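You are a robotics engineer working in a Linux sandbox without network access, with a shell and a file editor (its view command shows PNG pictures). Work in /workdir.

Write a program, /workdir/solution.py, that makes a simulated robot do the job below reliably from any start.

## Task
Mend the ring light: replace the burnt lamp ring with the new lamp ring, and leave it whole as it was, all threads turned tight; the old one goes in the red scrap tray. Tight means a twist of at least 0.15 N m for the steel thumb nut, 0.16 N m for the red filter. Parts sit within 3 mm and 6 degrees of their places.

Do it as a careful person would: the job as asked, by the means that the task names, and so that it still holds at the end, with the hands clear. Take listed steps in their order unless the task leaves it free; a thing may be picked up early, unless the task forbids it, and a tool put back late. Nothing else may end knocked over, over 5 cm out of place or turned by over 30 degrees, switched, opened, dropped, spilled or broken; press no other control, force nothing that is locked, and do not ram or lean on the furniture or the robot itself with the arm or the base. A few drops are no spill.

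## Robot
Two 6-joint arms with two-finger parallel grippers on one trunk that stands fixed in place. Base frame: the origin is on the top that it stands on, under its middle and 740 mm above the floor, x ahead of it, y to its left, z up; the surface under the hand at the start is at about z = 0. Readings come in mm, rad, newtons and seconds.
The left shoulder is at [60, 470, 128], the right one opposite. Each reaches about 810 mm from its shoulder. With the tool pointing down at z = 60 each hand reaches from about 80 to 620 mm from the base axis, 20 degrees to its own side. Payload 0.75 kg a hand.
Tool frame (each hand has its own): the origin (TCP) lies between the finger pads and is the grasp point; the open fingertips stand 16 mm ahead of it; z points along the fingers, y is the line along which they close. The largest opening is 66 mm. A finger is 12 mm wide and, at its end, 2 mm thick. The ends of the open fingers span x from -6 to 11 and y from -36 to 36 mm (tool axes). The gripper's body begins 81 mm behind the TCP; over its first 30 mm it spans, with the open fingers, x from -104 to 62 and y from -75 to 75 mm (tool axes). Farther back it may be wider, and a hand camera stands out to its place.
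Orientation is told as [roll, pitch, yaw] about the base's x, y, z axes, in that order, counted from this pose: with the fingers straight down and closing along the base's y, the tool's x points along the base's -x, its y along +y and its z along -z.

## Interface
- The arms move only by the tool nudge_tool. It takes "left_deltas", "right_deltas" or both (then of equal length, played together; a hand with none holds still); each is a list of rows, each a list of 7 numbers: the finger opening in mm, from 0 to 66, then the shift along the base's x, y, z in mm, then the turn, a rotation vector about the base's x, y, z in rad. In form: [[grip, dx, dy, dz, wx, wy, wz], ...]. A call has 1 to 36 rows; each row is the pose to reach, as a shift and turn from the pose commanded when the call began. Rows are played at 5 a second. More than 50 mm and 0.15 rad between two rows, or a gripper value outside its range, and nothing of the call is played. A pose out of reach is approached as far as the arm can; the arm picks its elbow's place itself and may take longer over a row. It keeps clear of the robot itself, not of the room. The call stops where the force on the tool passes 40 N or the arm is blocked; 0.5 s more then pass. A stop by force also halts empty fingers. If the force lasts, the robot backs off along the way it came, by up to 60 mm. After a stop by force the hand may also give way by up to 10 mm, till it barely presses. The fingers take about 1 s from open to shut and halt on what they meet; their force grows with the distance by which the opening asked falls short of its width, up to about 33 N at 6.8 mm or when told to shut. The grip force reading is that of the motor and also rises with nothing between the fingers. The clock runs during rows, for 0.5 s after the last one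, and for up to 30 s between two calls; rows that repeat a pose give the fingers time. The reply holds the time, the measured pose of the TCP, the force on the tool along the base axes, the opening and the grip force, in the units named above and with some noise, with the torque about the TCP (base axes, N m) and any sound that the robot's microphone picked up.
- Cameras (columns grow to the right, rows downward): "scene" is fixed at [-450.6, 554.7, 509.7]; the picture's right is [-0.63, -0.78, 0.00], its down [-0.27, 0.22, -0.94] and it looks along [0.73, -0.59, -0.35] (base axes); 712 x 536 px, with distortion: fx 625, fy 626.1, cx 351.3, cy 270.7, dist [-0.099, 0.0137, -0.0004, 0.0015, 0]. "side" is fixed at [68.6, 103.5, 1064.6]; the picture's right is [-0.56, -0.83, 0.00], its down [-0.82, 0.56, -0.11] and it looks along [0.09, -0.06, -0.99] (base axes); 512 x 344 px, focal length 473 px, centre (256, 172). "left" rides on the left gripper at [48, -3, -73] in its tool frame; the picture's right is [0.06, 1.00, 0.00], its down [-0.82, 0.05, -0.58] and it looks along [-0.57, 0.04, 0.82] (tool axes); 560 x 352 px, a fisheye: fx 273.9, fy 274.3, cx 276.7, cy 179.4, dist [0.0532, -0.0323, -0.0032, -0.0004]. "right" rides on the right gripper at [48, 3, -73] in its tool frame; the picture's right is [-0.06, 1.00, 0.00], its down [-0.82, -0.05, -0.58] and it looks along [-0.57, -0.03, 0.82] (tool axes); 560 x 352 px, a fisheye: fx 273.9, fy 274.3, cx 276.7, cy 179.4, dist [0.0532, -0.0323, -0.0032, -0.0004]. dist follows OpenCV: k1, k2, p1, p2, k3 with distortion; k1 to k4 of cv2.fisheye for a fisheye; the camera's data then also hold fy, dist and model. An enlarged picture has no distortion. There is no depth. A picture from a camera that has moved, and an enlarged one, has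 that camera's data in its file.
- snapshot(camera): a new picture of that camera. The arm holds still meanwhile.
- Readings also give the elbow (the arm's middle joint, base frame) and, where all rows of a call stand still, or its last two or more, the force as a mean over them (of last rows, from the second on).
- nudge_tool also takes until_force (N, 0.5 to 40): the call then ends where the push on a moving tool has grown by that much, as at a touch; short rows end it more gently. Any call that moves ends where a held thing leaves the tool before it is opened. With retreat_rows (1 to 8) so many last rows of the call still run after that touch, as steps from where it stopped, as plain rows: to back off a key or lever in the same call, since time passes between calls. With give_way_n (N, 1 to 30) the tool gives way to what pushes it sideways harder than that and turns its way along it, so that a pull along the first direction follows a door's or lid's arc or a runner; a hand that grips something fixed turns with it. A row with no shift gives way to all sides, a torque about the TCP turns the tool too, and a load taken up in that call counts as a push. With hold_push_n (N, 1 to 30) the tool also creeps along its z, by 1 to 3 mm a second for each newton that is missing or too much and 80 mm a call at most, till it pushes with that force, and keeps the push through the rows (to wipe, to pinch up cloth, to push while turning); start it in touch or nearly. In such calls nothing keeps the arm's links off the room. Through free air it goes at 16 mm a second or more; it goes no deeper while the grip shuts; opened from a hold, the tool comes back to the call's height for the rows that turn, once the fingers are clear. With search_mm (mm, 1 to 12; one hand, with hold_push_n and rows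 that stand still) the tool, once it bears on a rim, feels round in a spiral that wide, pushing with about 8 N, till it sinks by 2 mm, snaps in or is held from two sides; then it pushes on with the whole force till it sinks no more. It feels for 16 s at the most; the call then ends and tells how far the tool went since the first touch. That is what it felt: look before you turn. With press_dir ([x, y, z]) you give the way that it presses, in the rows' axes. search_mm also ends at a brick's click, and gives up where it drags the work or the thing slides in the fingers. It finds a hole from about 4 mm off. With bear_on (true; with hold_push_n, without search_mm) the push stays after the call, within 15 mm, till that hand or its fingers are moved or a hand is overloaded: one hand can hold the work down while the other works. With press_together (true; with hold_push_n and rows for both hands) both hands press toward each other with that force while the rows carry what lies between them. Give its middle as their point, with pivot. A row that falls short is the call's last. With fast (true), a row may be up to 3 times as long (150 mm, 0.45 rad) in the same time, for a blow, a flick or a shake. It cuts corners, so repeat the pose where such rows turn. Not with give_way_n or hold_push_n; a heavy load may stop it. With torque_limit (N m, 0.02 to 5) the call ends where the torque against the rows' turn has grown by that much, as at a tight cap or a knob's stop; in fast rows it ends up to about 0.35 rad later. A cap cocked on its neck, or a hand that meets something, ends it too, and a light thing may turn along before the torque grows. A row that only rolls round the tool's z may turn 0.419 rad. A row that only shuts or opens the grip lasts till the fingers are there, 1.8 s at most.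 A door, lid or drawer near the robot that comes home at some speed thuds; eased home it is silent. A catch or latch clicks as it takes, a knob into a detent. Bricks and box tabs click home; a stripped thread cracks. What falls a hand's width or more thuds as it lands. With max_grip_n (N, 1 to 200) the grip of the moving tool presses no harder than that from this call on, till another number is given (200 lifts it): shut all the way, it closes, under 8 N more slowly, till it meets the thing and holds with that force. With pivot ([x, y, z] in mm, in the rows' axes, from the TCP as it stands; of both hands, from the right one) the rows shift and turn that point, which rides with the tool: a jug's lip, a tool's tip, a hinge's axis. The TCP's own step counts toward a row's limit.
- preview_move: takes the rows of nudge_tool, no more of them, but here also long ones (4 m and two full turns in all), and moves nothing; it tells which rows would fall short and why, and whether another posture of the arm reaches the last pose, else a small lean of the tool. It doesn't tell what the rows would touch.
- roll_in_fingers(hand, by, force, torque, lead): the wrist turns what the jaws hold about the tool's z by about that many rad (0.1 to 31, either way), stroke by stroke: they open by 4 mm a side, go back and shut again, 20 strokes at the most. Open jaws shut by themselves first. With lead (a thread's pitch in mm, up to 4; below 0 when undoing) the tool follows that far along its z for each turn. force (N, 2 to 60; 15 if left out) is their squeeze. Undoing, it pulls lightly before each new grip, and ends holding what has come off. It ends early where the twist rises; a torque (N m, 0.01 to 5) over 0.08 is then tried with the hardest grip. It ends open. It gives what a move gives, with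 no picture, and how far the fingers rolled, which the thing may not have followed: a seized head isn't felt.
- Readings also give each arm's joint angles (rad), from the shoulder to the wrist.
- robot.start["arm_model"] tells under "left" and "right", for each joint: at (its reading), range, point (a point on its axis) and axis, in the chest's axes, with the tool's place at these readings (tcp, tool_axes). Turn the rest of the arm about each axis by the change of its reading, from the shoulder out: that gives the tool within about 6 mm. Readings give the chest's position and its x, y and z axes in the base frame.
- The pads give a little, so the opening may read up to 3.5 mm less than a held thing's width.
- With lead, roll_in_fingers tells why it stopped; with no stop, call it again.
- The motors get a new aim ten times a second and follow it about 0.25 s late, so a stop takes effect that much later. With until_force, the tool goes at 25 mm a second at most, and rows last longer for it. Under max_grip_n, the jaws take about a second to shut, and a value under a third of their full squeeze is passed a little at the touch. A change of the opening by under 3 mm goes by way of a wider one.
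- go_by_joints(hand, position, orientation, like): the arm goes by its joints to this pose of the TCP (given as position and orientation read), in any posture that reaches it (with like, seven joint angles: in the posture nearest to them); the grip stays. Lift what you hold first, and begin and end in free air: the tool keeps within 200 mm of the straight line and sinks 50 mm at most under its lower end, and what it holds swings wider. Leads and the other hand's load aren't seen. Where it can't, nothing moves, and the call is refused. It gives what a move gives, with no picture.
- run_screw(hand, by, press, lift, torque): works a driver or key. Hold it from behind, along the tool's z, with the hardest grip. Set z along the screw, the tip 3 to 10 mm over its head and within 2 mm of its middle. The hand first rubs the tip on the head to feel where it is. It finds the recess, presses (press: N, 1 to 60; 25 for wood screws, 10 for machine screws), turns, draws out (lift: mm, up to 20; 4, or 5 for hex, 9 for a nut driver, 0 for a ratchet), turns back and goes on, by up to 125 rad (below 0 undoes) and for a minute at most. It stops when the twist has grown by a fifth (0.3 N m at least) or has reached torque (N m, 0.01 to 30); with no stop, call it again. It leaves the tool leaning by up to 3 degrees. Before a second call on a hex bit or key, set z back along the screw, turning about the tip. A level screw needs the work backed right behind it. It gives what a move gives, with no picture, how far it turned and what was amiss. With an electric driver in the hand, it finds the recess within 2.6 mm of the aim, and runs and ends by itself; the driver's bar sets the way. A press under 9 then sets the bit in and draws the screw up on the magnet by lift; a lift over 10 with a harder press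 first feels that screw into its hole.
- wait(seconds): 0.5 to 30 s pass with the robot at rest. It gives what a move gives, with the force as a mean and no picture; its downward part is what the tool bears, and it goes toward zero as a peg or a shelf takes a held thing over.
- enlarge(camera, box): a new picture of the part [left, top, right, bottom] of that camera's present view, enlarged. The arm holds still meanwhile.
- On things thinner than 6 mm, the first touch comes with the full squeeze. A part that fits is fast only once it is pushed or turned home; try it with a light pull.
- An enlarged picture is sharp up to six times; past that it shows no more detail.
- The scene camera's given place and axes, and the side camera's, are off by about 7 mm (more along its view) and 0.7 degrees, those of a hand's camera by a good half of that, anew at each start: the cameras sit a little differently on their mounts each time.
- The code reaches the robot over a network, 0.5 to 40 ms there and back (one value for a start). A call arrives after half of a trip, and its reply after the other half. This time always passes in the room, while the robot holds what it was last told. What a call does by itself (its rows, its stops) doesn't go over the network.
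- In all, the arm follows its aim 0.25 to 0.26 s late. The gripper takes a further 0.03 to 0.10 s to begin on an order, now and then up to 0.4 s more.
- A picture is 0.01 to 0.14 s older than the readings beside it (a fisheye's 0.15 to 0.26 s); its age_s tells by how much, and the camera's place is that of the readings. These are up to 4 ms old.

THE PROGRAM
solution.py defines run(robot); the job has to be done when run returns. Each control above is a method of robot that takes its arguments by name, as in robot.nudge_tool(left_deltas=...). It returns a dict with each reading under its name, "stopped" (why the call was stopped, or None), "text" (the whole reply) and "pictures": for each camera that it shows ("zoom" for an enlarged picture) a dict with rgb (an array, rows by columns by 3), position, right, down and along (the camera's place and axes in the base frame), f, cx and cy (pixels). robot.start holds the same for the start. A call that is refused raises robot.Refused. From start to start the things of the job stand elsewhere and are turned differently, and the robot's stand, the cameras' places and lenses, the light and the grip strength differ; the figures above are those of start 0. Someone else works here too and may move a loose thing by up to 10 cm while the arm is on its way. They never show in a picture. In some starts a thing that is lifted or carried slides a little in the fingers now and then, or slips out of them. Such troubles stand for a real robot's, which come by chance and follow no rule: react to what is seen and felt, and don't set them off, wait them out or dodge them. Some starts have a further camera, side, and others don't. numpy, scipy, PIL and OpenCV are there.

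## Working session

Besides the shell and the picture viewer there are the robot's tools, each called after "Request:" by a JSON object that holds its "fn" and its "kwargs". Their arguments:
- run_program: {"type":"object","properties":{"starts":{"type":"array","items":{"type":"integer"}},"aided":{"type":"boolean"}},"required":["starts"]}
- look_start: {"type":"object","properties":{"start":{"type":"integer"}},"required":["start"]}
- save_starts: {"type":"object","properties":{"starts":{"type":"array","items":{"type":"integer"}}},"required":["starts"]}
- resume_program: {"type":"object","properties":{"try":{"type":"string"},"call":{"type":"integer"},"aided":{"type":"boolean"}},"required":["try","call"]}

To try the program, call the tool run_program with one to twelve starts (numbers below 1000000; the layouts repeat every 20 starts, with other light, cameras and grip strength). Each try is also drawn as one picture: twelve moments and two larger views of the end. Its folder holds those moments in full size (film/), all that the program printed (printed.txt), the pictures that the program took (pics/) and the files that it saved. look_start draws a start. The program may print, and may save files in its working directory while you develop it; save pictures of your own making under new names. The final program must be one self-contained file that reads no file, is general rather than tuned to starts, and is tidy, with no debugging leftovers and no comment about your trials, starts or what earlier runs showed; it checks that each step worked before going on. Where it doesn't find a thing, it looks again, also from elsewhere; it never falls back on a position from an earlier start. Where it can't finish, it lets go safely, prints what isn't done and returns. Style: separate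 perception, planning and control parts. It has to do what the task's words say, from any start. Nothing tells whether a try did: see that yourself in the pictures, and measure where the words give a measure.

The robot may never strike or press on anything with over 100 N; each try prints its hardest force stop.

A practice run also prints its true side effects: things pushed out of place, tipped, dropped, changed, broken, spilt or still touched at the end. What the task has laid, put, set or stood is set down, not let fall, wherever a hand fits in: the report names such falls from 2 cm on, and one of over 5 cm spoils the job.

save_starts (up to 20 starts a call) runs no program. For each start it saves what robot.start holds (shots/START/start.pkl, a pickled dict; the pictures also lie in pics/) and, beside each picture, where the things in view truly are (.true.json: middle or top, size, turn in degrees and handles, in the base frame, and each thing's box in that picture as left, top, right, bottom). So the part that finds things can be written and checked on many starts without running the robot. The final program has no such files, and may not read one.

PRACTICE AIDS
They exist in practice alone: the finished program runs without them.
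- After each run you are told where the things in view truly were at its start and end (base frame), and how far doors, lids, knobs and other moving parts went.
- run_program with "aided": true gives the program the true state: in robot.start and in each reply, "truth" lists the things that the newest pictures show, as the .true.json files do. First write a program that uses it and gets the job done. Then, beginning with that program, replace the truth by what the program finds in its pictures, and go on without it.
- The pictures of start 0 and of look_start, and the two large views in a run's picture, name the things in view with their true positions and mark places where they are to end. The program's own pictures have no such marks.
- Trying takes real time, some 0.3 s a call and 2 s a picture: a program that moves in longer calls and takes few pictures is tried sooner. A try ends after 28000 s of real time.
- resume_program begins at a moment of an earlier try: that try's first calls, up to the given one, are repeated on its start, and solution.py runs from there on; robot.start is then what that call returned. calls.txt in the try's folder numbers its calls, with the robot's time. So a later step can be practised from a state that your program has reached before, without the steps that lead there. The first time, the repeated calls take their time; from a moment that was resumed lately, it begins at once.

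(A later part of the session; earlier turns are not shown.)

Request:
{"fn": "run_program", "kwargs": {"starts": [156,160,151,154], "aided": true}}

```text
start 156: the program ran to its end; ended at 1289 s after 856 calls; force stops 0; side effects: none; picture: runs/035_start156/film.png
truly, at the start (base frame, mm): lamp ring middle [212.0, -101.0, 7.0], turned 22.0 degrees; reflector ring middle [260.0, 30.0, 82.0], turned -90.0 degrees; diffuser ring middle [260.0, 30.0, 93.0], turned -90.0 degrees; polariser ring middle [260.0, 30.0, 103.0], turned -90.0 degrees; lamp clamp middle [260.0, 30.0, 113.0], turned -90.0 degrees; steel thumb nut middle [260.0, 73.0, 125.0], turned -90.0 degrees; steel thumb nut middle [260.0, -13.0, 125.0], turned -90.0 degrees; red filter middle [260.0, 30.0, 124.0], turned -90.0 degrees; burnt lamp ring middle [260.0, 30.0, 69.0], turned -90.0 degrees; red scrap tray top [230.0, -270.0, 4.0], turned -90.0 degrees; ring light leaflet middle [465.0, 46.0, 133.0], turned -81.0 degrees; scrap tray middle [230.0, -270.0, 14.0], turned -90.0 degrees
truly, at the end (base frame, mm): lamp ring middle [261.0, 30.0, 69.0], turned 112.0 degrees; reflector ring middle [261.0, 30.0, 82.0], turned -65.0 degrees; diffuser ring middle [261.0, 30.0, 93.0], turned -89.0 degrees; polariser ring middle [261.0, 30.0, 103.0], turned -90.0 degrees; lamp clamp middle [260.0, 29.0, 113.0], turned -90.0 degrees; steel thumb nut middle [207.0, 17.0, 13.0], turned -26.0 degrees; steel thumb nut middle [305.0, -121.0, 8.0], turned 48.0 degrees; red filter middle [234.0, 188.0, 7.0], turned -135.0 degrees; burnt lamp ring middle [231.0, -269.0, 11.0], turned 40.0 degrees; red scrap tray top [230.0, -270.0, 4.0], turned -90.0 degrees; ring light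 leaflet middle [465.0, 46.0, 133.0], turned -81.0 degrees; scrap tray middle [230.0, -270.0, 14.0], turned -90.0 degrees; pen pot middle [600.0, -470.0, 49.0], turned -90.0 degrees
Amiss: stopped in row 9 (left hand): the held thing left the tool; the commanded pose is now the measured one.
Amiss: stopped in row 5 (left hand): the held thing left the tool; the commanded pose is now the measured one.
Amiss: no hand can get at the left thumb nut.
Amiss: no hand can get at the left thumb nut.
Amiss: no hand can get at the left thumb nut.
Amiss: no hand can get at the left thumb nut.
Amiss: no hand can get at the left thumb nut.
Amiss: no hand can get at the left thumb nut.
['put on the left thumb nut', 'put on the right thumb nut', 'put on the red filter']
after red filter left free -0.05 -0.02 -0.02 | 10:-0.53: 10:-0.53: 10:-0.50: 10:-0.50: 10:-0.49: 10:-0.55: 10:-0.50: 10:-0.50: 10:-0.50: 10:-0.51: 10:-0.53: 10:-0.51: 10:-0.51: 10:-0.49: 10:-0.54: 10:-0.50:
after right thumb nut right free -0.01 0.00 0.01 | 12:-0.14: 14:-0.16: 15:-0.19: 17:-0.14: 19:-0.16: 21:-0.17: 23:-0.16: 25:-0.14: 28:-0.16: 30:-0.14: 32:-0.14: 34:-0.10: 37:-0.08: 39:-0.15: 41:-0.14: 43:-0.19:
after left thumb nut left free 0.01 -0.02 0.00 | 372:-0.18: 374:-0.12: 376:-0.12: 379:-0.14: 381:-0.18: 383:-0.18: 384:-0.22: 387:-0.19: 388:-0.18: 390:-0.20: 392:-0.17: 395:-0.17: 37:-0.15: 39:-0.13: 41:-0.10: 43:-0.15:

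start 160: the program ran to its end; ended at 1392 s after 913 calls; force stops 0; side effects: none; picture: runs/035_start160/film.png
truly, at the start (base frame, mm): lamp ring middle [128.0, 112.0, 7.0], turned 10.0 degrees; reflector ring middle [260.0, 80.0, 82.0], turned -90.0 degrees; diffuser ring middle [260.0, 80.0, 93.0], turned -90.0 degrees; polariser ring middle [260.0, 80.0, 103.0], turned -90.0 degrees; lamp clamp middle [260.0, 80.0, 113.0], turned -90.0 degrees; steel thumb nut middle [260.0, 123.0, 125.0], turned -90.0 degrees; steel thumb nut middle [260.0, 37.0, 125.0], turned -90.0 degrees; red filter middle [260.0, 80.0, 124.0], turned -90.0 degrees; burnt lamp ring middle [260.0, 80.0, 69.0], turned -90.0 degrees; red scrap tray top [230.0, -220.0, 4.0], turned -90.0 degrees; ring light leaflet middle [505.0, 198.0, 133.0], turned -80.0 degrees; scrap tray middle [230.0, -220.0, 14.0], turned -90.0 degrees
truly, at the end (base frame, mm): lamp ring middle [261.0, 80.0, 69.0], turned 10.0 degrees; reflector ring middle [261.0, 80.0, 82.0], turned -38.0 degrees; diffuser ring middle [261.0, 80.0, 93.0], turned -98.0 degrees; polariser ring middle [260.0, 79.0, 103.0], turned -90.0 degrees; lamp clamp middle [261.0, 80.0, 113.0], turned -90.0 degrees; steel thumb nut middle [260.0, 123.0, 125.0], turned -158.0 degrees; steel thumb nut middle [260.0, 37.0, 125.0], turned -4.0 degrees; red filter middle [260.0, 80.0, 124.0], turned -28.0 degrees; burnt lamp ring middle [229.0, -219.0, 11.0], turned 20.0 degrees; red scrap tray top [230.0, -220.0, 4.0], turned -90.0 degrees; ring light leaflet middle [505.0, 198.0, 133.0], turned -80.0 degrees; scrap tray middle [230.0, -220.0, 14.0], turned -90.0 degrees; pen pot middle [600.0, -420.0, 49.0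], turned -90.0 degrees
[]
after red filter left free -0.01 -0.04 0.02 | 12:-0.20:-42 14:-0.24:-42 15:-0.28:-42 17:-0.29:-42 18:-0.34:-41 18:-0.40:-41 19:-0.44:-41 20:-0.40:-40 21:-0.38:-39 22:-0.40:-38 23:-0.39:-37 24:-0.28:-36 26:-0.28:-34 28:-0.23:-32 30:-0.19:-30 32:-0.20:-28
after right thumb nut left free 0.03 -0.06 -0.03 | 371:-0.28:-44 372:-0.25:-42 374:-0.22:-40 377:-0.19:-38 379:-0.20:-36 381:-0.12:-34 384:-0.11:-31 387:-0.16:-28 389:-0.10:-26 392:-0.07:-23 395:-0.03:-20 38:-0.05:-17 41:-0.04:-14 44:-0.06:-10 47:-0.02:-7 50:-0.03:-4
after left thumb nut left free -0.02 -0.04 -0.02 | 371:-0.23:177 373:-0.23:177 375:-0.26:178 376:-0.28:178 377:-0.26:180 378:-0.21:-179 380:-0.27:-178 382:-0.23:-176 383:-0.18:-174 385:-0.19:-172 387:-0.14:-170 390:-0.10:-168 32:-0.14:-166 35:-0.05:-163 37:-0.10:-161 39:-0.09:-158

start 151: the program ran to its end; ended at 194 s after 168 calls; force stops 0; side effects: none; picture: runs/035_start151/film.png
truly, at the start (base frame, mm): lamp ring middle [200.0, -213.0, 7.0], turned -46.0 degrees; reflector ring middle [360.0, 80.0, 82.0], turned -90.0 degrees; diffuser ring middle [360.0, 80.0, 93.0], turned -90.0 degrees; polariser ring middle [360.0, 80.0, 103.0], turned -90.0 degrees; lamp clamp middle [360.0, 80.0, 113.0], turned -90.0 degrees; steel thumb nut middle [360.0, 123.0, 125.0], turned -90.0 degrees; steel thumb nut middle [360.0, 37.0, 125.0], turned -90.0 degrees; red filter middle [360.0, 80.0, 124.0], turned -90.0 degrees; burnt lamp ring middle [360.0, 80.0, 69.0], turned -90.0 degrees; red scrap tray top [247.0, 74.0, 4.0], turned 7.0 degrees; scrap tray middle [247.0, 74.0, 14.0], turned 7.0 degrees; ring light leaflet middle [607.0, 148.0, 133.0], turned -89.0 degrees
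truly, at the end (base frame, mm): lamp ring middle [200.0, -213.0, 7.0], turned -46.0 degrees; reflector ring middle [360.0, 80.0, 82.0], turned -90.0 degrees; diffuser ring middle [360.0, 80.0, 93.0], turned -90.0 degrees; polariser ring middle [360.0, 80.0, 103.0], turned -90.0 degrees; lamp clamp middle [360.0, 80.0, 113.0], turned -90.0 degrees; steel thumb nut middle [360.0, 123.0, 125.0], turned -42.0 degrees; steel thumb nut middle [360.0, 37.0, 125.0], turned -44.0 degrees; red filter middle [360.0, 80.0, 124.0], turned -50.0 degrees; burnt lamp ring middle [360.0, 80.0, 69.0], turned -90.0 degrees; red scrap tray top [247.0, 74.0, 4.0], turned 7.0 degrees; scrap tray middle [247.0, 74.0, 14.0], turned 7.0 degrees; ring light leaflet middle [607.0, 148.0, 133.0], turned -89.0 degrees
orig red filter left free -0.02 -0.00 -0.01 | 13:-0.17:-88 15:-0.14:-85 18:-0.13:-82 21:-0.10:-79 24:-0.06:-76 27:0.00:-73 30:-0.02:-70 33:-0.02:-67 36:-0.04:-64 39:-0.03:-61 42:-0.05:-58 45:-0.05:-55 48:-0.08:-52 51:-0.07:-49 54:-0.02:-46 57:-0.05:-43
orig right thumb nut left free -0.02 -0.03 -0.01 | 373:-0.07:-87 376:-0.05:-85 378:-0.04:-82 381:-0.08:-79 384:-0.08:-76 27:-0.03:-73 30:-0.06:-70 33:-0.03:-67 36:-0.04:-64 39:-0.04:-61 42:-0.06:-59 45:-0.02:-55 48:-0.04:-52 51:-0.02:-50 54:-0.06:-47 57:-0.05:-44
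orig left thumb nut left free -0.03 -0.02 -0.00 | 373:-0.10:-87 376:-0.10:-84 378:-0.08:-82 21:-0.02:-79 25:-0.03:-76 28:-0.06:-72 30:-0.00:-69 33:-0.03:-66 36:-0.04:-64 39:-0.03:-61 42:-0.05:-57 45:-0.06:-54 48:-0.03:-52 51:-0.05:-48 54:-0.04:-45 57:-0.00:-42

start 154: the program ran to its end; ended at 187 s after 167 calls; force stops 0; side effects: none; picture: runs/035_start154/film.png
truly, at the start (base frame, mm): lamp ring middle [89.0, -94.0, 7.0], turned 161.0 degrees; reflector ring middle [310.0, 80.0, 82.0], turned -90.0 degrees; diffuser ring middle [310.0, 80.0, 93.0], turned -90.0 degrees; polariser ring middle [310.0, 80.0, 103.0], turned -90.0 degrees; lamp clamp middle [310.0, 80.0, 113.0], turned -90.0 degrees; steel thumb nut middle [310.0, 123.0, 125.0], turned -90.0 degrees; steel thumb nut middle [310.0, 37.0, 125.0], turned -90.0 degrees; red filter middle [310.0, 80.0, 124.0], turned -90.0 degrees; burnt lamp ring middle [310.0, 80.0, 69.0], turned -90.0 degrees; red scrap tray top [362.0, -64.0, 4.0], turned 21.0 degrees; scrap tray middle [362.0, -64.0, 14.0], turned 21.0 degrees; ring light leaflet middle [583.0, -12.0, 133.0], turned -85.0 degrees
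truly, at the end (base frame, mm): lamp ring middle [89.0, -94.0, 7.0], turned 161.0 degrees; reflector ring middle [310.0, 80.0, 82.0], turned -90.0 degrees; diffuser ring middle [310.0, 80.0, 93.0], turned -90.0 degrees; polariser ring middle [310.0, 80.0, 103.0], turned -90.0 degrees; lamp clamp middle [310.0, 80.0, 113.0], turned -90.0 degrees; steel thumb nut middle [310.0, 123.0, 125.0], turned -46.0 degrees; steel thumb nut middle [310.0, 37.0, 125.0], turned -49.0 degrees; red filter middle [310.0, 80.0, 124.0], turned -45.0 degrees; burnt lamp ring middle [310.0, 80.0, 69.0], turned -90.0 degrees; red scrap tray top [362.0, -64.0, 4.0], turned 21.0 degrees; scrap tray middle [362.0, -64.0, 14.0], turned 21.0 degrees; ring light leaflet middle [583.0, -12.0, 133.0], turned -85.0 degrees; pen pot middle [650.0, -420.0, 49.0], turned -90.0 degrees
orig red filter left free -0.04 -0.01 0.01 | 11:-0.17:-88 13:-0.15:-86 16:-0.10:-83 18:-0.10:-81 21:-0.05:-78 24:0.00:-75 27:-0.04:-72 30:-0.03:-69 33:-0.03:-66 36:-0.06:-63 39:-0.05:-60 42:-0.05:-57 45:-0.05:-54 48:-0.07:-51 50:-0.06:-48 53:-0.05:-45
orig right thumb nut left free -0.01 0.00 -0.04 | 372:-0.12:-88 374:-0.08:-85 377:-0.09:-83 379:-0.05:-81 382:-0.11:-79 385:-0.06:-76 388:-0.05:-74 390:-0.05:-71 33:-0.04:-68 36:-0.04:-65 39:-0.02:-63 42:-0.03:-60 44:-0.07:-57 47:-0.02:-54 50:-0.03:-52 53:-0.06:-49
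orig left thumb nut left free -0.02 -0.02 -0.01 | 372:-0.08:-88 374:-0.07:-85 377:-0.07:-82 379:-0.07:-80 382:-0.04:-77 385:-0.05:-74 28:-0.06:-72 31:-0.05:-69 33:-0.05:-66 36:-0.04:-63 39:-0.04:-60 42:-0.04:-57 45:-0.02:-54 48:-0.06:-52 50:-0.05:-49 53:-0.03:-46
```

```bash
cd /workdir; grep -n "put_on left thumb nut" runs/035_start156/log.txt | head -2; awk '/put_on left thumb nut/{f=1} f' runs/035_start156/log.txt | cut -c1-190 | head -130
```

```text
611: 662 1065  > put_on left thumb nut
624: 671 1078  > put_on left thumb nut
 662 1065  > put_on left thumb nut
 662 1065   > fetch left left thumb nut
 663 1068    travel left [185.4  50.3 200. ]/-71 [ 0.7  1.4 -1.3] 
 665 1068      ways [200.   8.] e48 t0.8 [200.3   7.    0. ]/150
 665 1068    find left thumb nut [200.1   6.9   0. ]/-76 tilt 0.79 [([207.0, 17.0, 13.0], -26.0, 152), ([305.0, -121.0, 8.0], 48.0, 0)]
 666 1072    travel left [220.4  48.2 200. ]/-116 [-1.7  0.6 -0.7] 
 668 1072      ways [200.   7.] e46 t0.8 [200.6   7.8   0. ]/124
 668 1072    find left thumb nut [200.6   7.9   0. ]/-79 tilt 0.79 [([207.0, 17.0, 13.0], -26.0, 152), ([305.0, -121.0, 8.0], 48.0, 0)]
 669 1078    travel left [159.5  26.7 200. ]/-25 [ 1.5  1.1 -0.7] 
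 671 1078      ways [201.   8.] e53 t0.8 [200.6   6.1   0. ]/-76
 671 1078    find left thumb nut [200.6   6.1   0. ]/-76 tilt 0.79 [([207.0, 17.0, 13.0], -26.0, 152), ([305.0, -121.0, 8.0], 48.0, 0)]
 671 1078   ! fetch no hand can get at the left thumb nut
 671 1078  > clear_hands
 671 1078  > put_on left thumb nut
 671 1078   > fetch left left thumb nut
 672 1083    travel left [185.7  48.5 200. ]/-71 [-0.8 -0.6 -0.1] 
 674 1083      ways [201.   6.] e48 t0.8 [200.5   7.9   0. ]/149
 674 1083    find left thumb nut [200.4   7.6   0. ]/-77 tilt 0.79 [([207.0, 17.0, 13.0], -26.0, 152), ([305.0, -121.0, 8.0], 48.0, 0)]
 675 1087    travel left [220.7  46.4 200. ]/-116 [-1.6  0.4  0.3] 
 677 1087      ways [200.   8.] e48 t0.8 [201.4   7.6   0. ]/124
 677 1087    find left thumb nut [201.3   7.5   0. ]/-79 tilt 0.79 [([207.0, 17.0, 13.0], -26.0, 152), ([305.0, -121.0, 8.0], 48.0, 0)]
 678 1093    travel left [159.8  24.9 200. ]/-25 [0.6 0.6 0.2] 
 680 1093      ways [201.   8.] e48 t0.8 [200.6   6.6   0. ]/-76
 680 1093    find left thumb nut [200.6   6.6   0. ]/-76 tilt 0.79 [([207.0, 17.0, 13.0], -26.0, 152), ([305.0, -121.0, 8.0], 48.0, 0)]
 680 1093   ! fetch no hand can get at the left thumb nut
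 680 1093  > clear_hands
 680 1093  > put_on left thumb nut
 680 1093   > fetch left left thumb nut
 681 1098    travel left [185.6  49.1 200. ]/-71 [-1.5 -0.4  0.9] 
 683 1098      ways [201.   7.] e48 t0.8 [200.8   7.9   0. ]/150
 683 1098    find left thumb nut [200.7   7.6   0. ]/-77 tilt 0.79 [([207.0, 17.0, 13.0], -26.0, 152), ([305.0, -121.0, 8.0], 48.0, 0)]
 684 1103    travel left [220.6  46.9 200. ]/-116 [-0.8 -1.1 -0.4] 
 686 1103      ways [201.   8.] e48 t0.8 [200.9   7.9   0. ]/124
 686 1103    find left thumb nut [200.9   7.9   0. ]/-78 tilt 0.79 [([207.0, 17.0, 13.0], -26.0, 152), ([305.0, -121.0, 8.0], 48.0, 0)]
 687 1108    travel left [159.7  25.5 200. ]/-25 [ 0.1  0.5 -0. ] 
 689 1108      ways [201.   8.] e50 t0.8 [200.6   6.6   0. ]/-75
 689 1108    find left thumb nut [200.6   6.6   0. ]/-75 tilt 0.79 [([207.0, 17.0, 13.0], -26.0, 152), ([305.0, -121.0, 8.0], 48.0, 0)]
 689 1108   ! fetch no hand can get at the left thumb nut
 689 1108  > clear_hands
 689 1108  > put_on left thumb nut
 689 1108   > fetch left left thumb nut
 690 1114    travel left [185.6  49.  200. ]/-71 [-0.3 -0.4 -0.2] 
 692 1114      ways [201.   7.] e47 t0.8 [200.5   8.    0. ]/150
 692 1114    find left thumb nut [200.4   7.6   0. ]/-76 tilt 0.79 [([207.0, 17.0, 13.0], -26.0, 152), ([305.0, -121.0, 8.0], 48.0, 0)]
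 693 1118    travel left [220.6  46.9 200. ]/-116 [-1.2  0.1  0.8] 
 695 1118      ways [200.   8.] e47 t0.8 [201.5   7.6   0. ]/124
 695 1118    find left thumb nut [201.6   7.7   0. ]/-79 tilt 0.79 [([207.0, 17.0, 13.0], -26.0, 152), ([305.0, -121.0, 8.0], 48.0, 0)]
 696 1124    travel left [159.7  25.4 200. ]/-25 [-0.   0.4 -1.3] 
 698 1124      ways [202.   8.] e50 t0.8 [200.6   5.1   0. ]/-76
 698 1124    find left thumb nut [200.6   5.1   0. ]/-76 tilt 0.79 [([207.0, 17.0, 13.0], -26.0, 152), ([305.0, -121.0, 8.0], 48.0, 0)]
 698 1124   ! fetch no hand can get at the left thumb nut
 698 1124  > clear_hands
 698 1124  > put_on left thumb nut
 698 1124   > fetch left left thumb nut
 699 1129    travel left [185.7  47.6 200. ]/-71 [-0.2 -1.6  0.2] 
 701 1129      ways [201.   5.] e46 t0.8 [200.7   8.2   0. ]/150
 701 1129    find left thumb nut [200.6   7.9   0. ]/-76 tilt 0.79 [([207.0, 17.0, 13.0], -26.0, 152), ([305.0, -121.0, 8.0], 48.0, 0)]
 702 1133    travel left [220.6  45.4 200. ]/-116 [-0.6 -0.1  0.4] 
 704 1133      ways [201.   8.] e46 t0.8 [201.1   8.3   0. ]/123
 704 1133    find left thumb nut [201.1   8.2   0. ]/-80 tilt 0.79 [([207.0, 17.0, 13.0], -26.0, 152), ([305.0, -121.0, 8.0], 48.0, 0)]
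 705 1139    travel left [159.7  24.  200. ]/-25 [0.7 0.4 0.2] 
 707 1139      ways [201.   8.] e48 t0.8 [200.7   6.5   0. ]/-76
 707 1139    find left thumb nut [200.7   6.5   0. ]/-76 tilt 0.79 [([207.0, 17.0, 13.0], -26.0, 152), ([305.0, -121.0, 8.0], 48.0, 0)]
 707 1139   ! fetch no hand can get at the left thumb nut
 707 1139  > clear_hands
 707 1139  > put_on left thumb nut
 707 1139   > fetch left left thumb nut
 708 1143    travel left [185.7  49.  200. ]/-71 [ 0.8 -0.8 -0.2] 
 710 1143      ways [201.   7.] e47 t0.8 [200.7   8.    0. ]/151
 710 1143    find left thumb nut [200.6   7.7   0. ]/-76 tilt 0.79 [([207.0, 17.0, 13.0], -26.0, 152), ([305.0, -121.0, 8.0], 48.0, 0)]
 711 1148    travel left [220.7  46.8 200. ]/-116 [-1.1 -0.4  0.4] 
 713 1148      ways [201.   8.] e48 t0.8 [201.   8.   0.]/124
 713 1148    find left thumb nut [201.   8.   0.]/-79 tilt 0.79 [([207.0, 17.0, 13.0], -26.0, 152), ([305.0, -121.0, 8.0], 48.0, 0)]
 714 1154    travel left [159.8  25.4 200. ]/-25 [-0.4  0.2  0.1] 
 716 1154      ways [201.   8.] e49 t0.8 [200.5   6.7   0. ]/-76
 716 1154    find left thumb nut [200.5   6.7   0. ]/-76 tilt 0.79 [([207.0, 17.0, 13.0], -26.0, 152), ([305.0, -121.0, 8.0], 48.0, 0)]
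 716 1154   ! fetch no hand can get at the left thumb nut
 716 1154  > clear_hands
 717 1159  > approach left red filter -2.35
 718 1165   travel left [249.8  20.9 164.1]/-135 [-0.5 -1.6  2.4] 
 720 1166   sight 0.73 [-0.2 -0.4 -0.   0.1 -0.8  0.6]
 723 1170   settle 0.9 False [-1.4 -1.   0.1]
 724 1170   sight 0.72 [-0.1  0.2  0.   0.3 -0.  -0.2]
 726 1173   settle 0.9 True [ 0.  -0.1 -0.6]
 730 1178  roll -0.06 [250.2  20.  137.7] yaw -125 w 24.4 F [ 3.5 -4.6  2.6] tw -0.53
 732 1180  roll -0.06 [250.2  20.  137.7] yaw -125 w 24.4 F [ 2.6 -3.7  2.1] tw -0.53
 734 1181  roll -0.06 [250.2  20.  137.7] yaw -125 w 24.4 F [ 2.2 -4.5  2.3] tw -0.50
 736 1182  roll -0.06 [250.2  20.  137.7] yaw -125 w 24.4 F [ 3.1 -3.8  1.9] tw -0.50
 738 1183  roll -0.06 [250.2  20.  137.7] yaw -125 w 24.4 F [ 3.2 -4.1  1.6] tw -0.49
 740 1184  roll -0.06 [250.2  20.  137.7] yaw -125 w 24.4 F [ 2.6 -4.   0.6] tw -0.55
 742 1186  roll -0.06 [250.2  20.  137.7] yaw -125 w 24.4 F [ 2.  -4.7  1. ] tw -0.50
 744 1187  roll -0.06 [250.2  20.  137.7] yaw -125 w 24.4 F [ 2.  -2.6  1.1] tw -0.50
 746 1188  roll -0.06 [250.2  20.  137.7] yaw -125 w 24.4 F [ 2.8 -2.9  0.4] tw -0.50
 748 1189  roll -0.06 [250.2  20.  137.7] yaw -125 w 24.4 F [ 1.9 -3.9 -0.3] tw -0.51
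 750 1190  roll -0.06 [250.2  20.  137.7] yaw -124 w 24.4 F [ 1.4 -2.8 -0.1] tw -0.53
 752 1192  roll -0.06 [250.2  20.  137.7] yaw -124 w 24.4 F [ 2.4 -4.3  0.6] tw -0.51
 754 1193  roll -0.06 [250.2  20.  137.7] yaw -124 w 24.4 F [ 1.9 -3.4  0. ] tw -0.51
 756 1194  roll -0.06 [250.2  20.  137.7] yaw -124 w 24.4 F [ 2.  -3.3 -0.6] tw -0.49
 758 1195  roll -0.06 [250.2  20.  137.7] yaw -124 w 24.4 F [ 3.  -2.1  0.1] tw -0.54
 760 1196  roll -0.06 [250.2  20.  137.7] yaw -124 w 24.4 F [ 2.2 -2.4  1. ] tw -0.50
 763 1199  push [ 0.2 -0.9 -1. ] [249.9  20.9 160.9] yaw -124 w 48.6 F [-0.4  2.1 -1.4] tw -0.01
 763 1199  > approach right right thumb nut -1.51
 765 1210   travel right [252.8 -22.9 169.9]/-86 [-0.   0.8  1.9] 
 767 1211   sight 0.65 [ 0.1 -0.2  0.   2.3 -0.8  0.6]
 770 1214   settle 0.9 False [-1.3 -0.2 -3.4]
 771 1214   sight 0.62 [-0.1  0.1 -0.1 -1.   0.3 -0.6]
 773 1218   settle 0.9 True [ 0.6 -0.3 -0.5]
 777 1223  roll -0.06 [252.3 -21.  143. ] yaw -75 w 5.4 F [-2.3 -3.5 -2. ] tw -0.14
 779 1224  roll -0.06 [252.6 -21.1 143. ] yaw -73 w 5.4 F [-1.8 -3.5  0. ] tw -0.16
 781 1226  roll -0.06 [252.7 -20.8 143. ] yaw -71 w 5.4 F [-2.8 -5.5 -0.4] tw -0.19
 783 1227  roll -0.06 [252.8 -20.9 143. ] yaw -69 w 5.4 F [-2.5 -2.4 -0.4] tw -0.14
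 785 1228  roll -0.06 [252.8 -20.9 143. ] yaw -67 w 5.3 F [-1.8 -3.   0.5] tw -0.16
 787 1229  roll -0.06 [252.9 -20.9 143. ] yaw -65 w 5.3 F [-2.5 -4.2 -0.1] tw -0.17
 789 1230  roll -0.06 [252.9 -20.9 143. ] yaw -63 w 5.4 F [-2.5 -3.8  0.4] tw -0.16
 791 1232  roll -0.06 [253. -21. 143.] yaw -61 w 5.4 F [-2.3 -3.1  0.3] tw -0.14
 793 1233  roll -0.06 [253.  -21.1 143. ] yaw -59 w 5.4 F [-1.3 -1.5  0.3] tw -0.16
 795 1234  roll -0.06 [253.1 -21.2 143. ] yaw -56 w 5.4 F [-1.3 -2.5 -0.2] tw -0.14
 797 1235  roll -0.06 [253.1 -21.4 143.1] yaw -54 w 5.4 F [-1.  -3.6 -2.5] tw -0.14
 799 1236  roll -0.06 [253.1 -21.4 143.1] yaw -52 w 5.3 F [-1.8 -1.5 -1.1] tw -0.10
 801 1238  roll -0.06 [253.3 -21.4 143.1] yaw -50 w 5.3 F [-1.9 -3.9 -2.2] tw -0.08
 803 1239  roll -0.06 [253.3 -21.4 143.1] yaw -48 w 5.4 F [-2.8 -5.4 -3.2] tw -0.15
 805 1240  roll -0.06 [253.3 -21.2 142.9] yaw -46 w 5.4 F [-1.1 -1.3 -3.1] tw -0.14
 807 1241  roll -0.06 [253.4 -21.2 142.9] yaw -44 w 5.4 F [-0.5  0.   0.5] tw -0.19
 810 1244  push [-0.  -0.1 -1.2] [253.4 -21.1 166.1] yaw -43 w 37.3 F [2.3 3.7 2.1] tw 0.01
 810 1244  > approach left left thumb nut -3.76
 814 1259   travel left [248.7  67.5 169.9]/145 [-0.5 -1.6 -0.5] 
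 816 1260   sight 0.73 [-0.2 -0.   0.1 -0.2  0.  -0.1]
 817 1262   settle 0.9 True [-0.3 -0.2 -0.2]
 818 1262   sight 0.73 [-0.  -0.1  0.1  0.5  0.   0.6]
 819 1264   settle 0.9 True [0.4 0.3 1.1]
```

```bash
cd /workdir; cat dev/lib.py; cat dev/e10.py; cat dev/pics.py; cat src/d_find.py
```

```text
import pickle,sys,os
os.chdir('/workdir')
for f in sorted(os.listdir('src')):
    if f.endswith('.py'): exec(open('src/'+f).read())
np.set_printoptions(precision=2,suppress=True,linewidth=170)
def mkview(l):
    v=View(dict(rgb=l['rgb'],f=l['f'][0],fy=l['f'][1],cx=l['c'][0],cy=l['c'][1],right=[1,0,0],down=[0,1,0],along=[0,0,1],position=[0,0,0],model=l.get('model'),dist=l.get('dist')))
    v.fingers=[p@l['M'] for p in finger_hulls(l['width'])]; return v
def draw(view,solids,T,blockers=(),im=None,col=(0,255,0),k=1):
    if im is None: im=cv2.resize(view.rgb[...,::-1],None,fx=k,fy=k)
    P=visible_edges(view,solids,T,blockers,1.5)[0]
    for u in view.project(apply(T,P)): cv2.circle(im,tuple(np.round((u+.5)*k-.5).astype(int)),0 if k==1 else 1,col,-1)
    return im
def grid(ims,cols,path='v/a.png',k=1):
    h=max(i.shape[0] for i in ims); w=max(i.shape[1] for i in ims); R=-(-len(ims)//cols); o=np.zeros((R*h,cols*w,3),np.uint8)
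    for n,i in enumerate(ims): o[n//cols*h:n//cols*h+i.shape[0],n%cols*w:n%cols*w+i.shape[1]]=i
    cv2.imwrite(path,cv2.resize(o,None,fx=k,fy=k,interpolation=cv2.INTER_AREA))
sys.path.insert(0,'/workdir/dev'); import pics
def logview(l):
    l['rgb']=pics.rgb(l); v=mkview(l); v.camera=l['cam']; v.table=l['table']; v.blockers=list(v.fingers)
    if l['load']: v.blockers+=ALL[l['load']].screens(inv(l['M'])@l['grip'])
    return v
ALL={p.name:p for p in list_parts()}; ALL['new lamp ring']=replace(ALL['burnt lamp ring'],name='new lamp ring',colour='green')
def restore(path):
    class U(pickle.Unpickler):
        def persistent_load(s,n): return None if n=='robot' else globals()[n]
    return U(open(path,'rb')).load()
def lastck(run):
    import glob; return restore(max(glob.glob(f'runs/{run}/ck_*.pkl'),key=lambda f:int(f.split('_')[-1][:-4])))
def mapim(room): H=room.heights; return cv2.resize(np.uint8(np.clip((H>0)*60+H*1.3,0,255))[::-1,::-1],None,fx=2,fy=2)[...,None].repeat(3,2)
def main(robot):
    j=Job(robot); b=j.bench; j.attempt(j.survey); dice=np.random.default_rng(int(abs(robot.start['left_position'][0]*10+robot.start['right_position'][1])))
    nut=b.parts[5+dice.integers(2)]; j.attempt(j.dismantle,nut); hand=j.hand_at_light(nut); todo=[0]
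    def step(part):
        j.fetch(hand,part)
        if todo[0]:
            todo[0]=0; room=b.room()
            while True:
                a=dice.uniform(0,6.3); p=b.light[:3,3]+heading(a)*dice.uniform(90,190)
                if room.distance(p)>25 and hand.spare_reach(p+UP*170)>30 and np.linalg.norm(p)>170 and hand.attains(pointing_down(p+UP*170,j.cross_yaw(hand))): break
            T=pointing_down(p+UP*170,j.cross_yaw(hand))@pose(turn([dice.uniform(-.25,.25),dice.uniform(-.25,.25),0])); j.travel(hand,T,10)
            hand.jaws(40); hand.jaws(0); hand.call('wait',seconds=2); say('DROPPED at',p); print('dropped',CALLS[0]); j.check_grip(hand,hand.picture())
        j.park(hand,{hand}); say('STATE',nut.tilt,truth('steel thumb nut')); print('recovered',CALLS[0],[t for t in truth('steel thumb nut') if t[0][2]<30])
    for k in range(4): todo[0]=1; j.attempt(step,nut)
def run(robot): debug(main,robot)
import pickle,sys,os,glob,cv2,numpy as np
def load(run):
    run=glob.glob('/workdir/runs/%s*'%run)[0] if not os.path.isdir(run) else run
    L=pickle.load(open(run+'/log.pkl','rb')); F=sorted((f for f in glob.glob(run+'/pics/*.png') if not os.path.basename(f).startswith('000')),key=lambda f:int(os.path.basename(f).split('_')[0]))
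    for l,f in zip(L,F[len(F)-len(L):] if len(F)>=len(L) else F): l['file']=f
    return L
def rgb(l): return cv2.imread(l['file'])[...,::-1]
if __name__=='__main__':
    L=load(sys.argv[1]); ns=[int(a) for a in sys.argv[3:]]; k=float(sys.argv[2])
    ims=[]
    for l in L:
        if l['n'] in ns:
            im=cv2.resize(cv2.imread(l['file']),None,fx=k,fy=k,interpolation=cv2.INTER_AREA); cv2.putText(im,str(l['n']),(3,14),0,.5,(0,255,255),1); ims.append(im)
    cols=min(len(ims),max(1,int(1400/ims[0].shape[1]))); h=max(i.shape[0] for i in ims); w=max(i.shape[1] for i in ims); R=-(-len(ims)//cols); o=np.zeros((R*h,cols*w,3),np.uint8)
    for n,i in enumerate(ims): o[n//cols*h:n//cols*h+i.shape[0],n%cols*w:n%cols*w+i.shape[1]]=i
    cv2.imwrite('/workdir/v/a.png',o)
# Hue (degrees), saturation, and brightness against the table's, once the colour cast is taken out.
TABLE_COLOUR = np.array([170.0, 155.0, 128.0])
COLOURS = {"red": ((-25, 14), (0.1, 1), (0.25, 9)),
           "brown": ((5, 34), (0.33, 0.85), (0.08, 0.75)),
           "gold": ((32, 60), (0.52, 1), (0.5, 9)),
           "green": ((85, 175), (0.25, 1), (0.15, 9)),
           "blue": ((195, 255), (0.22, 1), (0.2, 9)),
           "white": ((-180, 360), (0, 0.15), (0.75, 9)),
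           "black": ((-180, 360), (0, 0.4), (0, 0.85)),
           "steel": ((-180, 360), (0, 0.33), (0, 9))}


def table_colour(view):
    """The table's colour in a picture that shows little else below the camera."""
    height, width = view.rgb.shape[:2]
    return np.median(view.rgb[:height // 3, width // 5:-width // 5].reshape(-1, 3), axis=0)


def colours_at(view, Q):
    """The colours of points (camera frame), as shares of the table's colour."""
    columns, rows = np.round(view.project(Q)).astype(int).T
    return view.smooth[rows, columns] / view.table


def has_colour(view, Q, colour):
    """Which of these points (camera frame) have this colour."""
    rgb = np.float32(colours_at(view, Q) * TABLE_COLOUR / TABLE_COLOUR[0])
    hsv = cv2.cvtColor(rgb[None], cv2.COLOR_RGB2HSV)[0]
    hsv[:, 0] -= 360 * (hsv[:, 0] > 300)
    low, high = np.array(COLOURS[colour]).T
    return ((hsv >= low) & (hsv <= high)).all(1)


def colour_share(view, Q, colour, blockers=()):
    """The share of those points (camera frame) in view that have this colour."""
    Q = Q[unhidden(Q, view.sees(Q), blockers)]
    return has_colour(view, Q, colour).mean() if len(Q) >= 8 else 0.0


def looks_bare(view, Q):
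    """Which of these points (camera frame) have the colour of the table, lit or in shadow."""
    shade = np.log(colours_at(view, Q) + 0.01)
    level = shade.mean(1)
    return (abs(shade - level[:, None]).max(1) < 0.055) & (level > -0.75) & (level < 0.4)


def face_points(thing):
    """Points spread over a thing's top face."""
    radii = np.interp([0.25, 0.5, 0.75], [0, 1], [thing.bore, thing.width / 2])
    return lifted(np.concatenate([circle((0, 0), radius, 30)[0] for radius in radii]), thing.height)


class Overhead:
    """The edges in a view, or near a place, redrawn from straight above and true to scale at one height."""

    def __init__(self, view, height, near=None):
        eye = view.camera[:3, 3]
        middle, reach, finest = (eye, 1.4 * (eye[2] - height), 0.7) if near is None else (near, 44, 0.45)
        self.height, self.cell = height, max(finest, (eye[2] - height) / view.focal[0])
        count = int(reach / 2 / self.cell)
        self.corner = middle[:2] - 2 * count * self.cell
        coarse = self.corner + (np.indices((count, count)).reshape(2, -1).T * 4 + 1.5) * self.cell
        Q = apply(inv(view.camera), lifted(coarse, height))
        size = (4 * count, 4 * count)
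        pixels = cv2.resize(np.float32(view.project(Q)).reshape(count, count, 2), size)
        seen = cv2.resize(np.float32(view.sees(Q)).reshape(count, count), size) > 0.99
        picture = cv2.remap(view.tone, pixels, None, cv2.INTER_LINEAR, borderMode=cv2.BORDER_REPLICATE)
        if near is not None:
            picture -= cv2.GaussianBlur(picture, (0, 0), 1 / self.cell)     # takes out soft shadows
        gx, gy = (cv2.Sobel(picture, -1, *order, scale=1 / 8) for order in ((0, 1), (1, 0)))
        doubled = np.dstack([(gx * gx - gy * gy).sum(2), 2 * (gx * gy).sum(2)])
        energy = (gx * gx + gy * gy).sum(2)
        self.edges = cv2.GaussianBlur(doubled * (seen / (energy + 12))[..., None], (0, 0), 0.8)

    def match(self, points, directions):
        """For each cell, how well an outline that is centred there agrees with the edges."""
        cells = np.round(points / self.cell).astype(int)
        half = abs(cells).max()
        angle = 2 * np.arctan2(directions[:, 0], -directions[:, 1])
        score = 0
        for channel, wave in enumerate((np.cos(angle), np.sin(angle))):
            kernel = np.zeros((2 * half + 1, 2 * half + 1), np.float32)
            np.add.at(kernel, tuple((cells + half).T), wave / len(wave))
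            score = score + cv2.filter2D(self.edges[..., channel], -1, kernel, borderType=cv2.BORDER_CONSTANT)
        return score

    def peaks(self, scores, least, count):
        """The cells and the places of the highest peaks in a map of scores."""
        highest = ndimage.maximum_filter(scores, int(12 / self.cell))
        cells = np.argwhere((scores > least) & (scores == highest))
        cells = sorted(map(tuple, cells), key=lambda cell: -scores[cell])[:count]
        return [(cell, self.corner + np.array(cell) * self.cell) for cell in cells]


def propose(view, thing, level, count=8):
    """Poses at which the outline of a thing that stands at this level might lie."""
    overhead = Overhead(view, level + thing.height)
    found = [solid.edges(UP * 1e5, 2 * overhead.cell) for solid in thing.solids()]
    points, directions = (np.concatenate(column) for column in zip(*found))
    on_top = points[:, 2] > thing.height - 0.01
    yaws = [0.0] if thing.round else np.arange(0, math.pi, math.pi / 36)
    scores = np.array([overhead.match(*(a[on_top] @ turn(UP * yaw).T[:, :2] for a in (points, directions)))
                       for yaw in yaws])
    return [standing((*p, level), yaws[scores[:, i, j].argmax()])
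            for (i, j), p in overhead.peaks(scores.max(0), 0.15, count)]


def find_loose(view, thing, level=0.0, wanted=lambda p: True):
    """The pose of a thing that lies flat at this level and at a wanted place, or None.

    Where it was last seen is tried too, and is preferred.
    """
    guesses = [(guess, 0.0) for guess in propose(view, thing, level)]
    guesses += [] if thing.place is None else [(at_height(thing.place, level), 0.1)]
    sigma = np.r_[0.012, 0.012, 0.01 if thing.round else 0.1, 4, 4, 1.5]
    best, best_score, last_yaw = None, 0.0, 0.0 if thing.place is None else yaw_of(thing.place)
    for guess, bonus in guesses:
        expected = inv(view.camera) @ guess
        face = apply(expected, face_points(thing))
        if not wanted(guess[:3, 3]) or colour_share(view, face, thing.colour) < 0.3:
            continue
        fit = fit_edges(view, thing.solids(), expected, sigma, view.blockers, NEAR[2:],
                        (0, 0, thing.height), step=1.2)
        if fit.score > max(best_score - bonus, 0.42):
            found = view.camera @ fit.T
            yaw = last_yaw + wrap(yaw_of(found) - last_yaw, math.pi)
            best, best_score = standing((*found[:2, 3], level), yaw), fit.score
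    return best


def most_agreed(sightings):
    """Of (pose, distance seen from) pairs, the pose that the others agree with best, or None."""
    def doubt(sighting):
        return sum(min(apart(sighting[0], other), 40) for other, _ in sightings) + 0.05 * sighting[1]

    return min(sightings, key=doubt)[0] if sightings else None


def propose_lumps(view, radius):
    """Places of small things of any shape: many edges within a radius, and few round it."""
    overhead = Overhead(view, radius)
    half = int(2 * radius / overhead.cell)
    r = np.hypot(*np.mgrid[-half:half + 1, -half:half + 1]) * overhead.cell / radius
    inner, outer = r < 1.15, (r > 1.45) & (r < 2)
    kernel = inner / inner.sum() - 1.5 * outer / outer.sum()
    scores = cv2.filter2D(np.linalg.norm(overhead.edges, axis=2), -1, kernel)
    return [np.r_[p, 0] for _, p in overhead.peaks(scores, 0.1, 100)]


def slide_outline(view, overhead, solids, T):
    """Slides a thing's outline, as seen at T, over an overhead view.

    Returns how well it agrees at best, and where. A place that does not stand out counts for nothing.
    """
    eye = view.camera[:3, 3]
    P, D, _ = visible_edges(view, solids, inv(view.camera) @ T, (), 1.0)
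    if len(P) < 60:
        return 0.0, T
    rays = apply(T, np.array([P, P + D])) - eye
    cast = (eye - T[:3, 3] + rays * (overhead.height - eye[2]) / rays[..., 2:])[..., :2]
    scores = overhead.match(cast[0], cast[1] - cast[0])
    cell, p = overhead.peaks(scores, -1, 1)[0]
    away = np.hypot(*(np.indices(scores.shape).T - cell).T) * overhead.cell
    stands_out = scores[cell] - scores[(away > 6) & (away < 20)].max() > 0.035
    return scores[cell] * stands_out, standing((*p, T[2, 3]), yaw_of(T))


def fit_ways(view, near):
    """For each way that a nut can lie near a place, the evidence in a close view and the nut's place."""
    overhead, guesses = Overhead(view, near[2] + NUT_MIDDLE, near), []
    for way, (tilt, yaw) in enumerate(NUT_WAYS):
        score, start = slide_outline(view, overhead, tipped_solids(tilt), standing(near, yaw))
        if score > 0.22:
            guesses.append((score + (math.sin(tilt) < 0.3), way, start))
    evidence, places = np.zeros(len(NUT_WAYS)), {}
    for _, way, start in sorted(guesses, key=lambda guess: -guess[0])[:14]:
        tilt = NUT_WAYS[way][0]
        solids, sigma = tipped_solids(tilt), np.r_[0.02, 0.02, 0.01 + 0.2 * math.sin(tilt), 2, 2, 3]
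        fit = fit_edges(view, solids, inv(view.camera) @ start, sigma, view.blockers, NEAR[1:-2],
                        UP * NUT_MIDDLE, step=1.2)
        found = view.camera @ fit.T
        evidence[way] = (fit.score - 0.25) * visible_edges(view, solids, fit.T, view.blockers, 1.0)[2].sum()
        places[way] = standing((*found[:2, 3], near[2]), yaw_of(found))
    return evidence, places


def beyond_outline(solid, x, eye, points):
    """How far points of the table lie outside what a solid at x (place and yaw) hides from an eye."""
    corners = np.r_[lifted(solid.outline, solid.z0), lifted(solid.outline, solid.z1)]
    rays = apply(standing((*x[:2], 0), x[2]), corners) - eye
    sides = ConvexHull(eye[:2] - rays[:, :2] * eye[2] / rays[:, 2:]).equations
    return (points @ sides[:, :2].T + sides[:, 2]).max(1)


def find_tray(view, tray, wanted):
    """The pose at which the tray's outline best parts its colour from bare table, or None.

    Where it was last seen is tried too, and is preferred.
    """
    eye, body = view.camera[:3, 3], tray.solids()[0]
    cell, shape = eye[2] / 130, (360, 360)
    ground = (np.indices(shape).reshape(2, -1).T - 180) * cell + eye[:2]
    Q = apply(inv(view.camera), lifted(ground, 0))
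    seen = view.sees(Q)
    red, bare = seen.copy(), seen.copy()
    red[seen], bare[seen] = has_colour(view, Q[seen], tray.colour), looks_bare(view, Q[seen])
    blobs = ndimage.label(ndimage.binary_opening(red.reshape(shape), iterations=2))[0].ravel()
    areas = np.bincount(blobs)[1:] * cell ** 2
    for blob in 1 + np.argsort(-areas)[:(areas > 2000).sum()]:
        middle = ground[blobs == blob].mean(0)
        near = ((blobs > 0) | bare) & (np.linalg.norm(ground - middle, axis=1) < 140)
        points, labels = ground[near], np.where(bare[near], 1, -1)
        starts = [np.r_[middle, yaw] for yaw in np.arange(4) * math.pi / 4]
        starts += [] if tray.place is None else [np.r_[tray.place[:2, 3], yaw_of(tray.place)]]
        fits = [least_squares(lambda x: np.tanh(beyond_outline(body, x, eye, points) / 3) - labels,
                              start, x_scale=(1, 1, 0.02), ftol=1e-3) for start in starts]
        x = fits[np.argmin([fit.cost * (0.7 if k == 4 else 1) for k, fit in enumerate(fits)])].x
        inside = seen & (beyond_outline(body, x, eye, ground) < 0)
        filled = red[inside].sum() > max(4000 / cell ** 2, 12 * bare[inside].sum(), inside.sum() / 2)
        if filled and wanted(np.r_[x[:2], 0]):
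            return standing((*x[:2], 0), x[2])
    return None


def find_held(view, part, expected):
    """The fit of a part between the fingers (camera frame), or None. A slight tilt counts as none."""
    def fit_with(tilt, scales):
        sigma = np.r_[np.radians([tilt, 0.3, 0.5 if part.round else 1.5]), 1.5, 3, 3]
        return fit_edges(view, part.solids(), expected, sigma, view.fingers, scales,
                         (0, 0, part.height / 2), step=1.0)

    level, free = fit_with(0.2, NEAR), fit_with(8, FAR)
    fit = free if free.score > level.score + 0.03 else level
    return fit if fit.score > 0.4 else None


def find_on_light(view, part, light, others, lifts):
    """How far above its seat a part sits on the light (camera frame), or None if it is not there."""
    seat, blockers = light @ shift(*part.seat), view.blockers + screens(light_solids(others), light)
    sigma = np.r_[0.008, 0.008, 0.004, 0.4, 0.4, 3]
    fits = [fit_edges(view, part.solids(foot=False), seat @ shift(0, 0, lift), sigma, blockers, NEAR[2:],
                      (0, 0, part.height), step=1.0) for lift in lifts]
    for fit in sorted(fits, key=lambda fit: -fit.score):
        lift = apply(inv(seat) @ fit.T, UP * part.height)[2] - part.height
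        colour = colour_share(view, apply(fit.T, face_points(part)), part.colour, blockers)
        if fit.score > 0.42 and colour > 0.2 and lift > -2.5:
            return max(lift, 0.0)
    return None


def find_light(view, parts):
    """The fit of the whole light under the red filter, or None if the view doesn't show it."""
    cap, solids = parts[-1], light_solids(parts)
    top = np.add(cap.seat, UP * cap.height)
    for guess in propose(view, cap, cap.seat[2], count=20):
        if colour_share(view, apply(inv(view.camera) @ guess, face_points(cap)), cap.colour) < 0.4:
            continue
        guesses = [inv(view.camera) @ guess @ standing(np.negative(cap.seat), yaw)
                   for yaw in np.arange(-0.5, 0.5, 1 / 8) * math.pi]
        fits = [fit_edges(view, solids, T, spread(5, 12), view.blockers, NEAR[:-2], top, step=4)
                for T in guesses]
        fit = search_edges(view, solids, max(fits, key=lambda f: f.score).T, spread(3, 5), view.blockers, top)
        if fit.score > 0.5 and tilt_of(view.camera @ fit.T) < 0.2:
            return fit
    return None
```

```bash
cd /workdir; grep -n "left thumb nut\|STOPPED" runs/035_start156/log.txt | cut -c1-200 | head -40; ls runs/035_start156; python3 dev/pics.py 035_start156 0.9 665 668 671
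```

```text
138: 162  310  > take_off left thumb nut
139: 162  310   > unscrew left left thumb nut
140: 162  310    > approach left left thumb nut -3.76
177: 216  432   STOPPED stopped in row 9 (left hand): the held thing left the tool; the commanded pose is now the  [-2.7, 4.8, -2.1] [-0.7, 0.0, 0.1] [207.1, 94.1, 169.4] [268.7, -425.1, 253.1]
181: 217  433  > locate left thumb nut
184: 221  437   lift left thumb nut None  
185: 221  437   > search left thumb nut
199: 235  441    find left thumb nut [503.6 258.6   0. ]/138 tilt 1.57 [([207.0, 17.0, 13.0], -26.0, 152), ([305.0, -121.0, 8.0], 48.0, 0)]
202: 238  459    find left thumb nut None tilt 1.57 [([207.0, 17.0, 13.0], -26.0, 152), ([305.0, -121.0, 8.0], 48.0, 0)]
205: 241  463    find left thumb nut None tilt 1.57 [([207.0, 17.0, 13.0], -26.0, 152), ([305.0, -121.0, 8.0], 48.0, 0)]
208: 244  467    find left thumb nut None tilt 1.57 [([207.0, 17.0, 13.0], -26.0, 152), ([305.0, -121.0, 8.0], 48.0, 0)]
222: 258  470    find left thumb nut [199.9  10.9   0. ]/152 tilt 0.79 [([207.0, 17.0, 13.0], -26.0, 152), ([305.0, -121.0, 8.0], 48.0, 0)]
225: 261  486    find left thumb nut [200.9  10.4   0. ]/150 tilt 0.79 [([207.0, 17.0, 13.0], -26.0, 152), ([305.0, -121.0, 8.0], 48.0, 0)]
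228: 264  490    find left thumb nut [201.7   9.6   0. ]/149 tilt 0.79 [([207.0, 17.0, 13.0], -26.0, 152), ([305.0, -121.0, 8.0], 48.0, 0)]
231: 267  495    find left thumb nut [200.3   7.9   0. ]/-75 tilt 0.79 [([207.0, 17.0, 13.0], -26.0, 152), ([305.0, -121.0, 8.0], 48.0, 0)]
564: 621  982     STOPPED stopped in row 5 (left hand): the held thing left the tool; the commanded pose is now the  [0.0, 0.5, 0.1] [-0.4, 0.1, -0.4] [129.6, 167.1, 52.3] [268.0, -424.4, 251.7]
611: 662 1065  > put_on left thumb nut
612: 662 1065   > fetch left left thumb nut
615: 665 1068    find left thumb nut [200.1   6.9   0. ]/-76 tilt 0.79 [([207.0, 17.0, 13.0], -26.0, 152), ([305.0, -121.0, 8.0], 48.0, 0)]
618: 668 1072    find left thumb nut [200.6   7.9   0. ]/-79 tilt 0.79 [([207.0, 17.0, 13.0], -26.0, 152), ([305.0, -121.0, 8.0], 48.0, 0)]
621: 671 1078    find left thumb nut [200.6   6.1   0. ]/-76 tilt 0.79 [([207.0, 17.0, 13.0], -26.0, 152), ([305.0, -121.0, 8.0], 48.0, 0)]
622: 671 1078   ! fetch no hand can get at the left thumb nut
624: 671 1078  > put_on left thumb nut
625: 671 1078   > fetch left left thumb nut
628: 674 1083    find left thumb nut [200.4   7.6   0. ]/-77 tilt 0.79 [([207.0, 17.0, 13.0], -26.0, 152), ([305.0, -121.0, 8.0], 48.0, 0)]
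631: 677 1087    find left thumb nut [201.3   7.5   0. ]/-79 tilt 0.79 [([207.0, 17.0, 13.0], -26.0, 152), ([305.0, -121.0, 8.0], 48.0, 0)]
634: 680 1093    find left thumb nut [200.6   6.6   0. ]/-76 tilt 0.79 [([207.0, 17.0, 13.0], -26.0, 152), ([305.0, -121.0, 8.0], 48.0, 0)]
635: 680 1093   ! fetch no hand can get at the left thumb nut
637: 680 1093  > put_on left thumb nut
638: 680 1093   > fetch left left thumb nut
641: 683 1098    find left thumb nut [200.7   7.6   0. ]/-77 tilt 0.79 [([207.0, 17.0, 13.0], -26.0, 152), ([305.0, -121.0, 8.0], 48.0, 0)]
644: 686 1103    find left thumb nut [200.9   7.9   0. ]/-78 tilt 0.79 [([207.0, 17.0, 13.0], -26.0, 152), ([305.0, -121.0, 8.0], 48.0, 0)]
647: 689 1108    find left thumb nut [200.6   6.6   0. ]/-75 tilt 0.79 [([207.0, 17.0, 13.0], -26.0, 152), ([305.0, -121.0, 8.0], 48.0, 0)]
648: 689 1108   ! fetch no hand can get at the left thumb nut
650: 689 1108  > put_on left thumb nut
651: 689 1108   > fetch left left thumb nut
654: 692 1114    find left thumb nut [200.4   7.6   0. ]/-76 tilt 0.79 [([207.0, 17.0, 13.0], -26.0, 152), ([305.0, -121.0, 8.0], 48.0, 0)]
657: 695 1118    find left thumb nut [201.6   7.7   0. ]/-79 tilt 0.79 [([207.0, 17.0, 13.0], -26.0, 152), ([305.0, -121.0, 8.0], 48.0, 0)]
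660: 698 1124    find left thumb nut [200.6   5.1   0. ]/-76 tilt 0.79 [([207.0, 17.0, 13.0], -26.0, 152), ([305.0, -121.0, 8.0], 48.0, 0)]
661: 698 1124   ! fetch no hand can get at the left thumb nut
calls.txt
ck_162.pkl
ck_217.pkl
ck_267.pkl
ck_291.pkl
ck_315.pkl
ck_34.pkl
ck_340.pkl
ck_368.pkl
ck_417.pkl
ck_485.pkl
ck_516.pkl
ck_556.pkl
ck_611.pkl
ck_623.pkl
ck_634.pkl
ck_662.pkl
ck_671.pkl
ck_680.pkl
ck_689.pkl
ck_698.pkl
ck_707.pkl
ck_97.pkl
drv.pkl
film
film.png
log.pkl
log.txt
map.png
pics
printed.txt
solution.py
```

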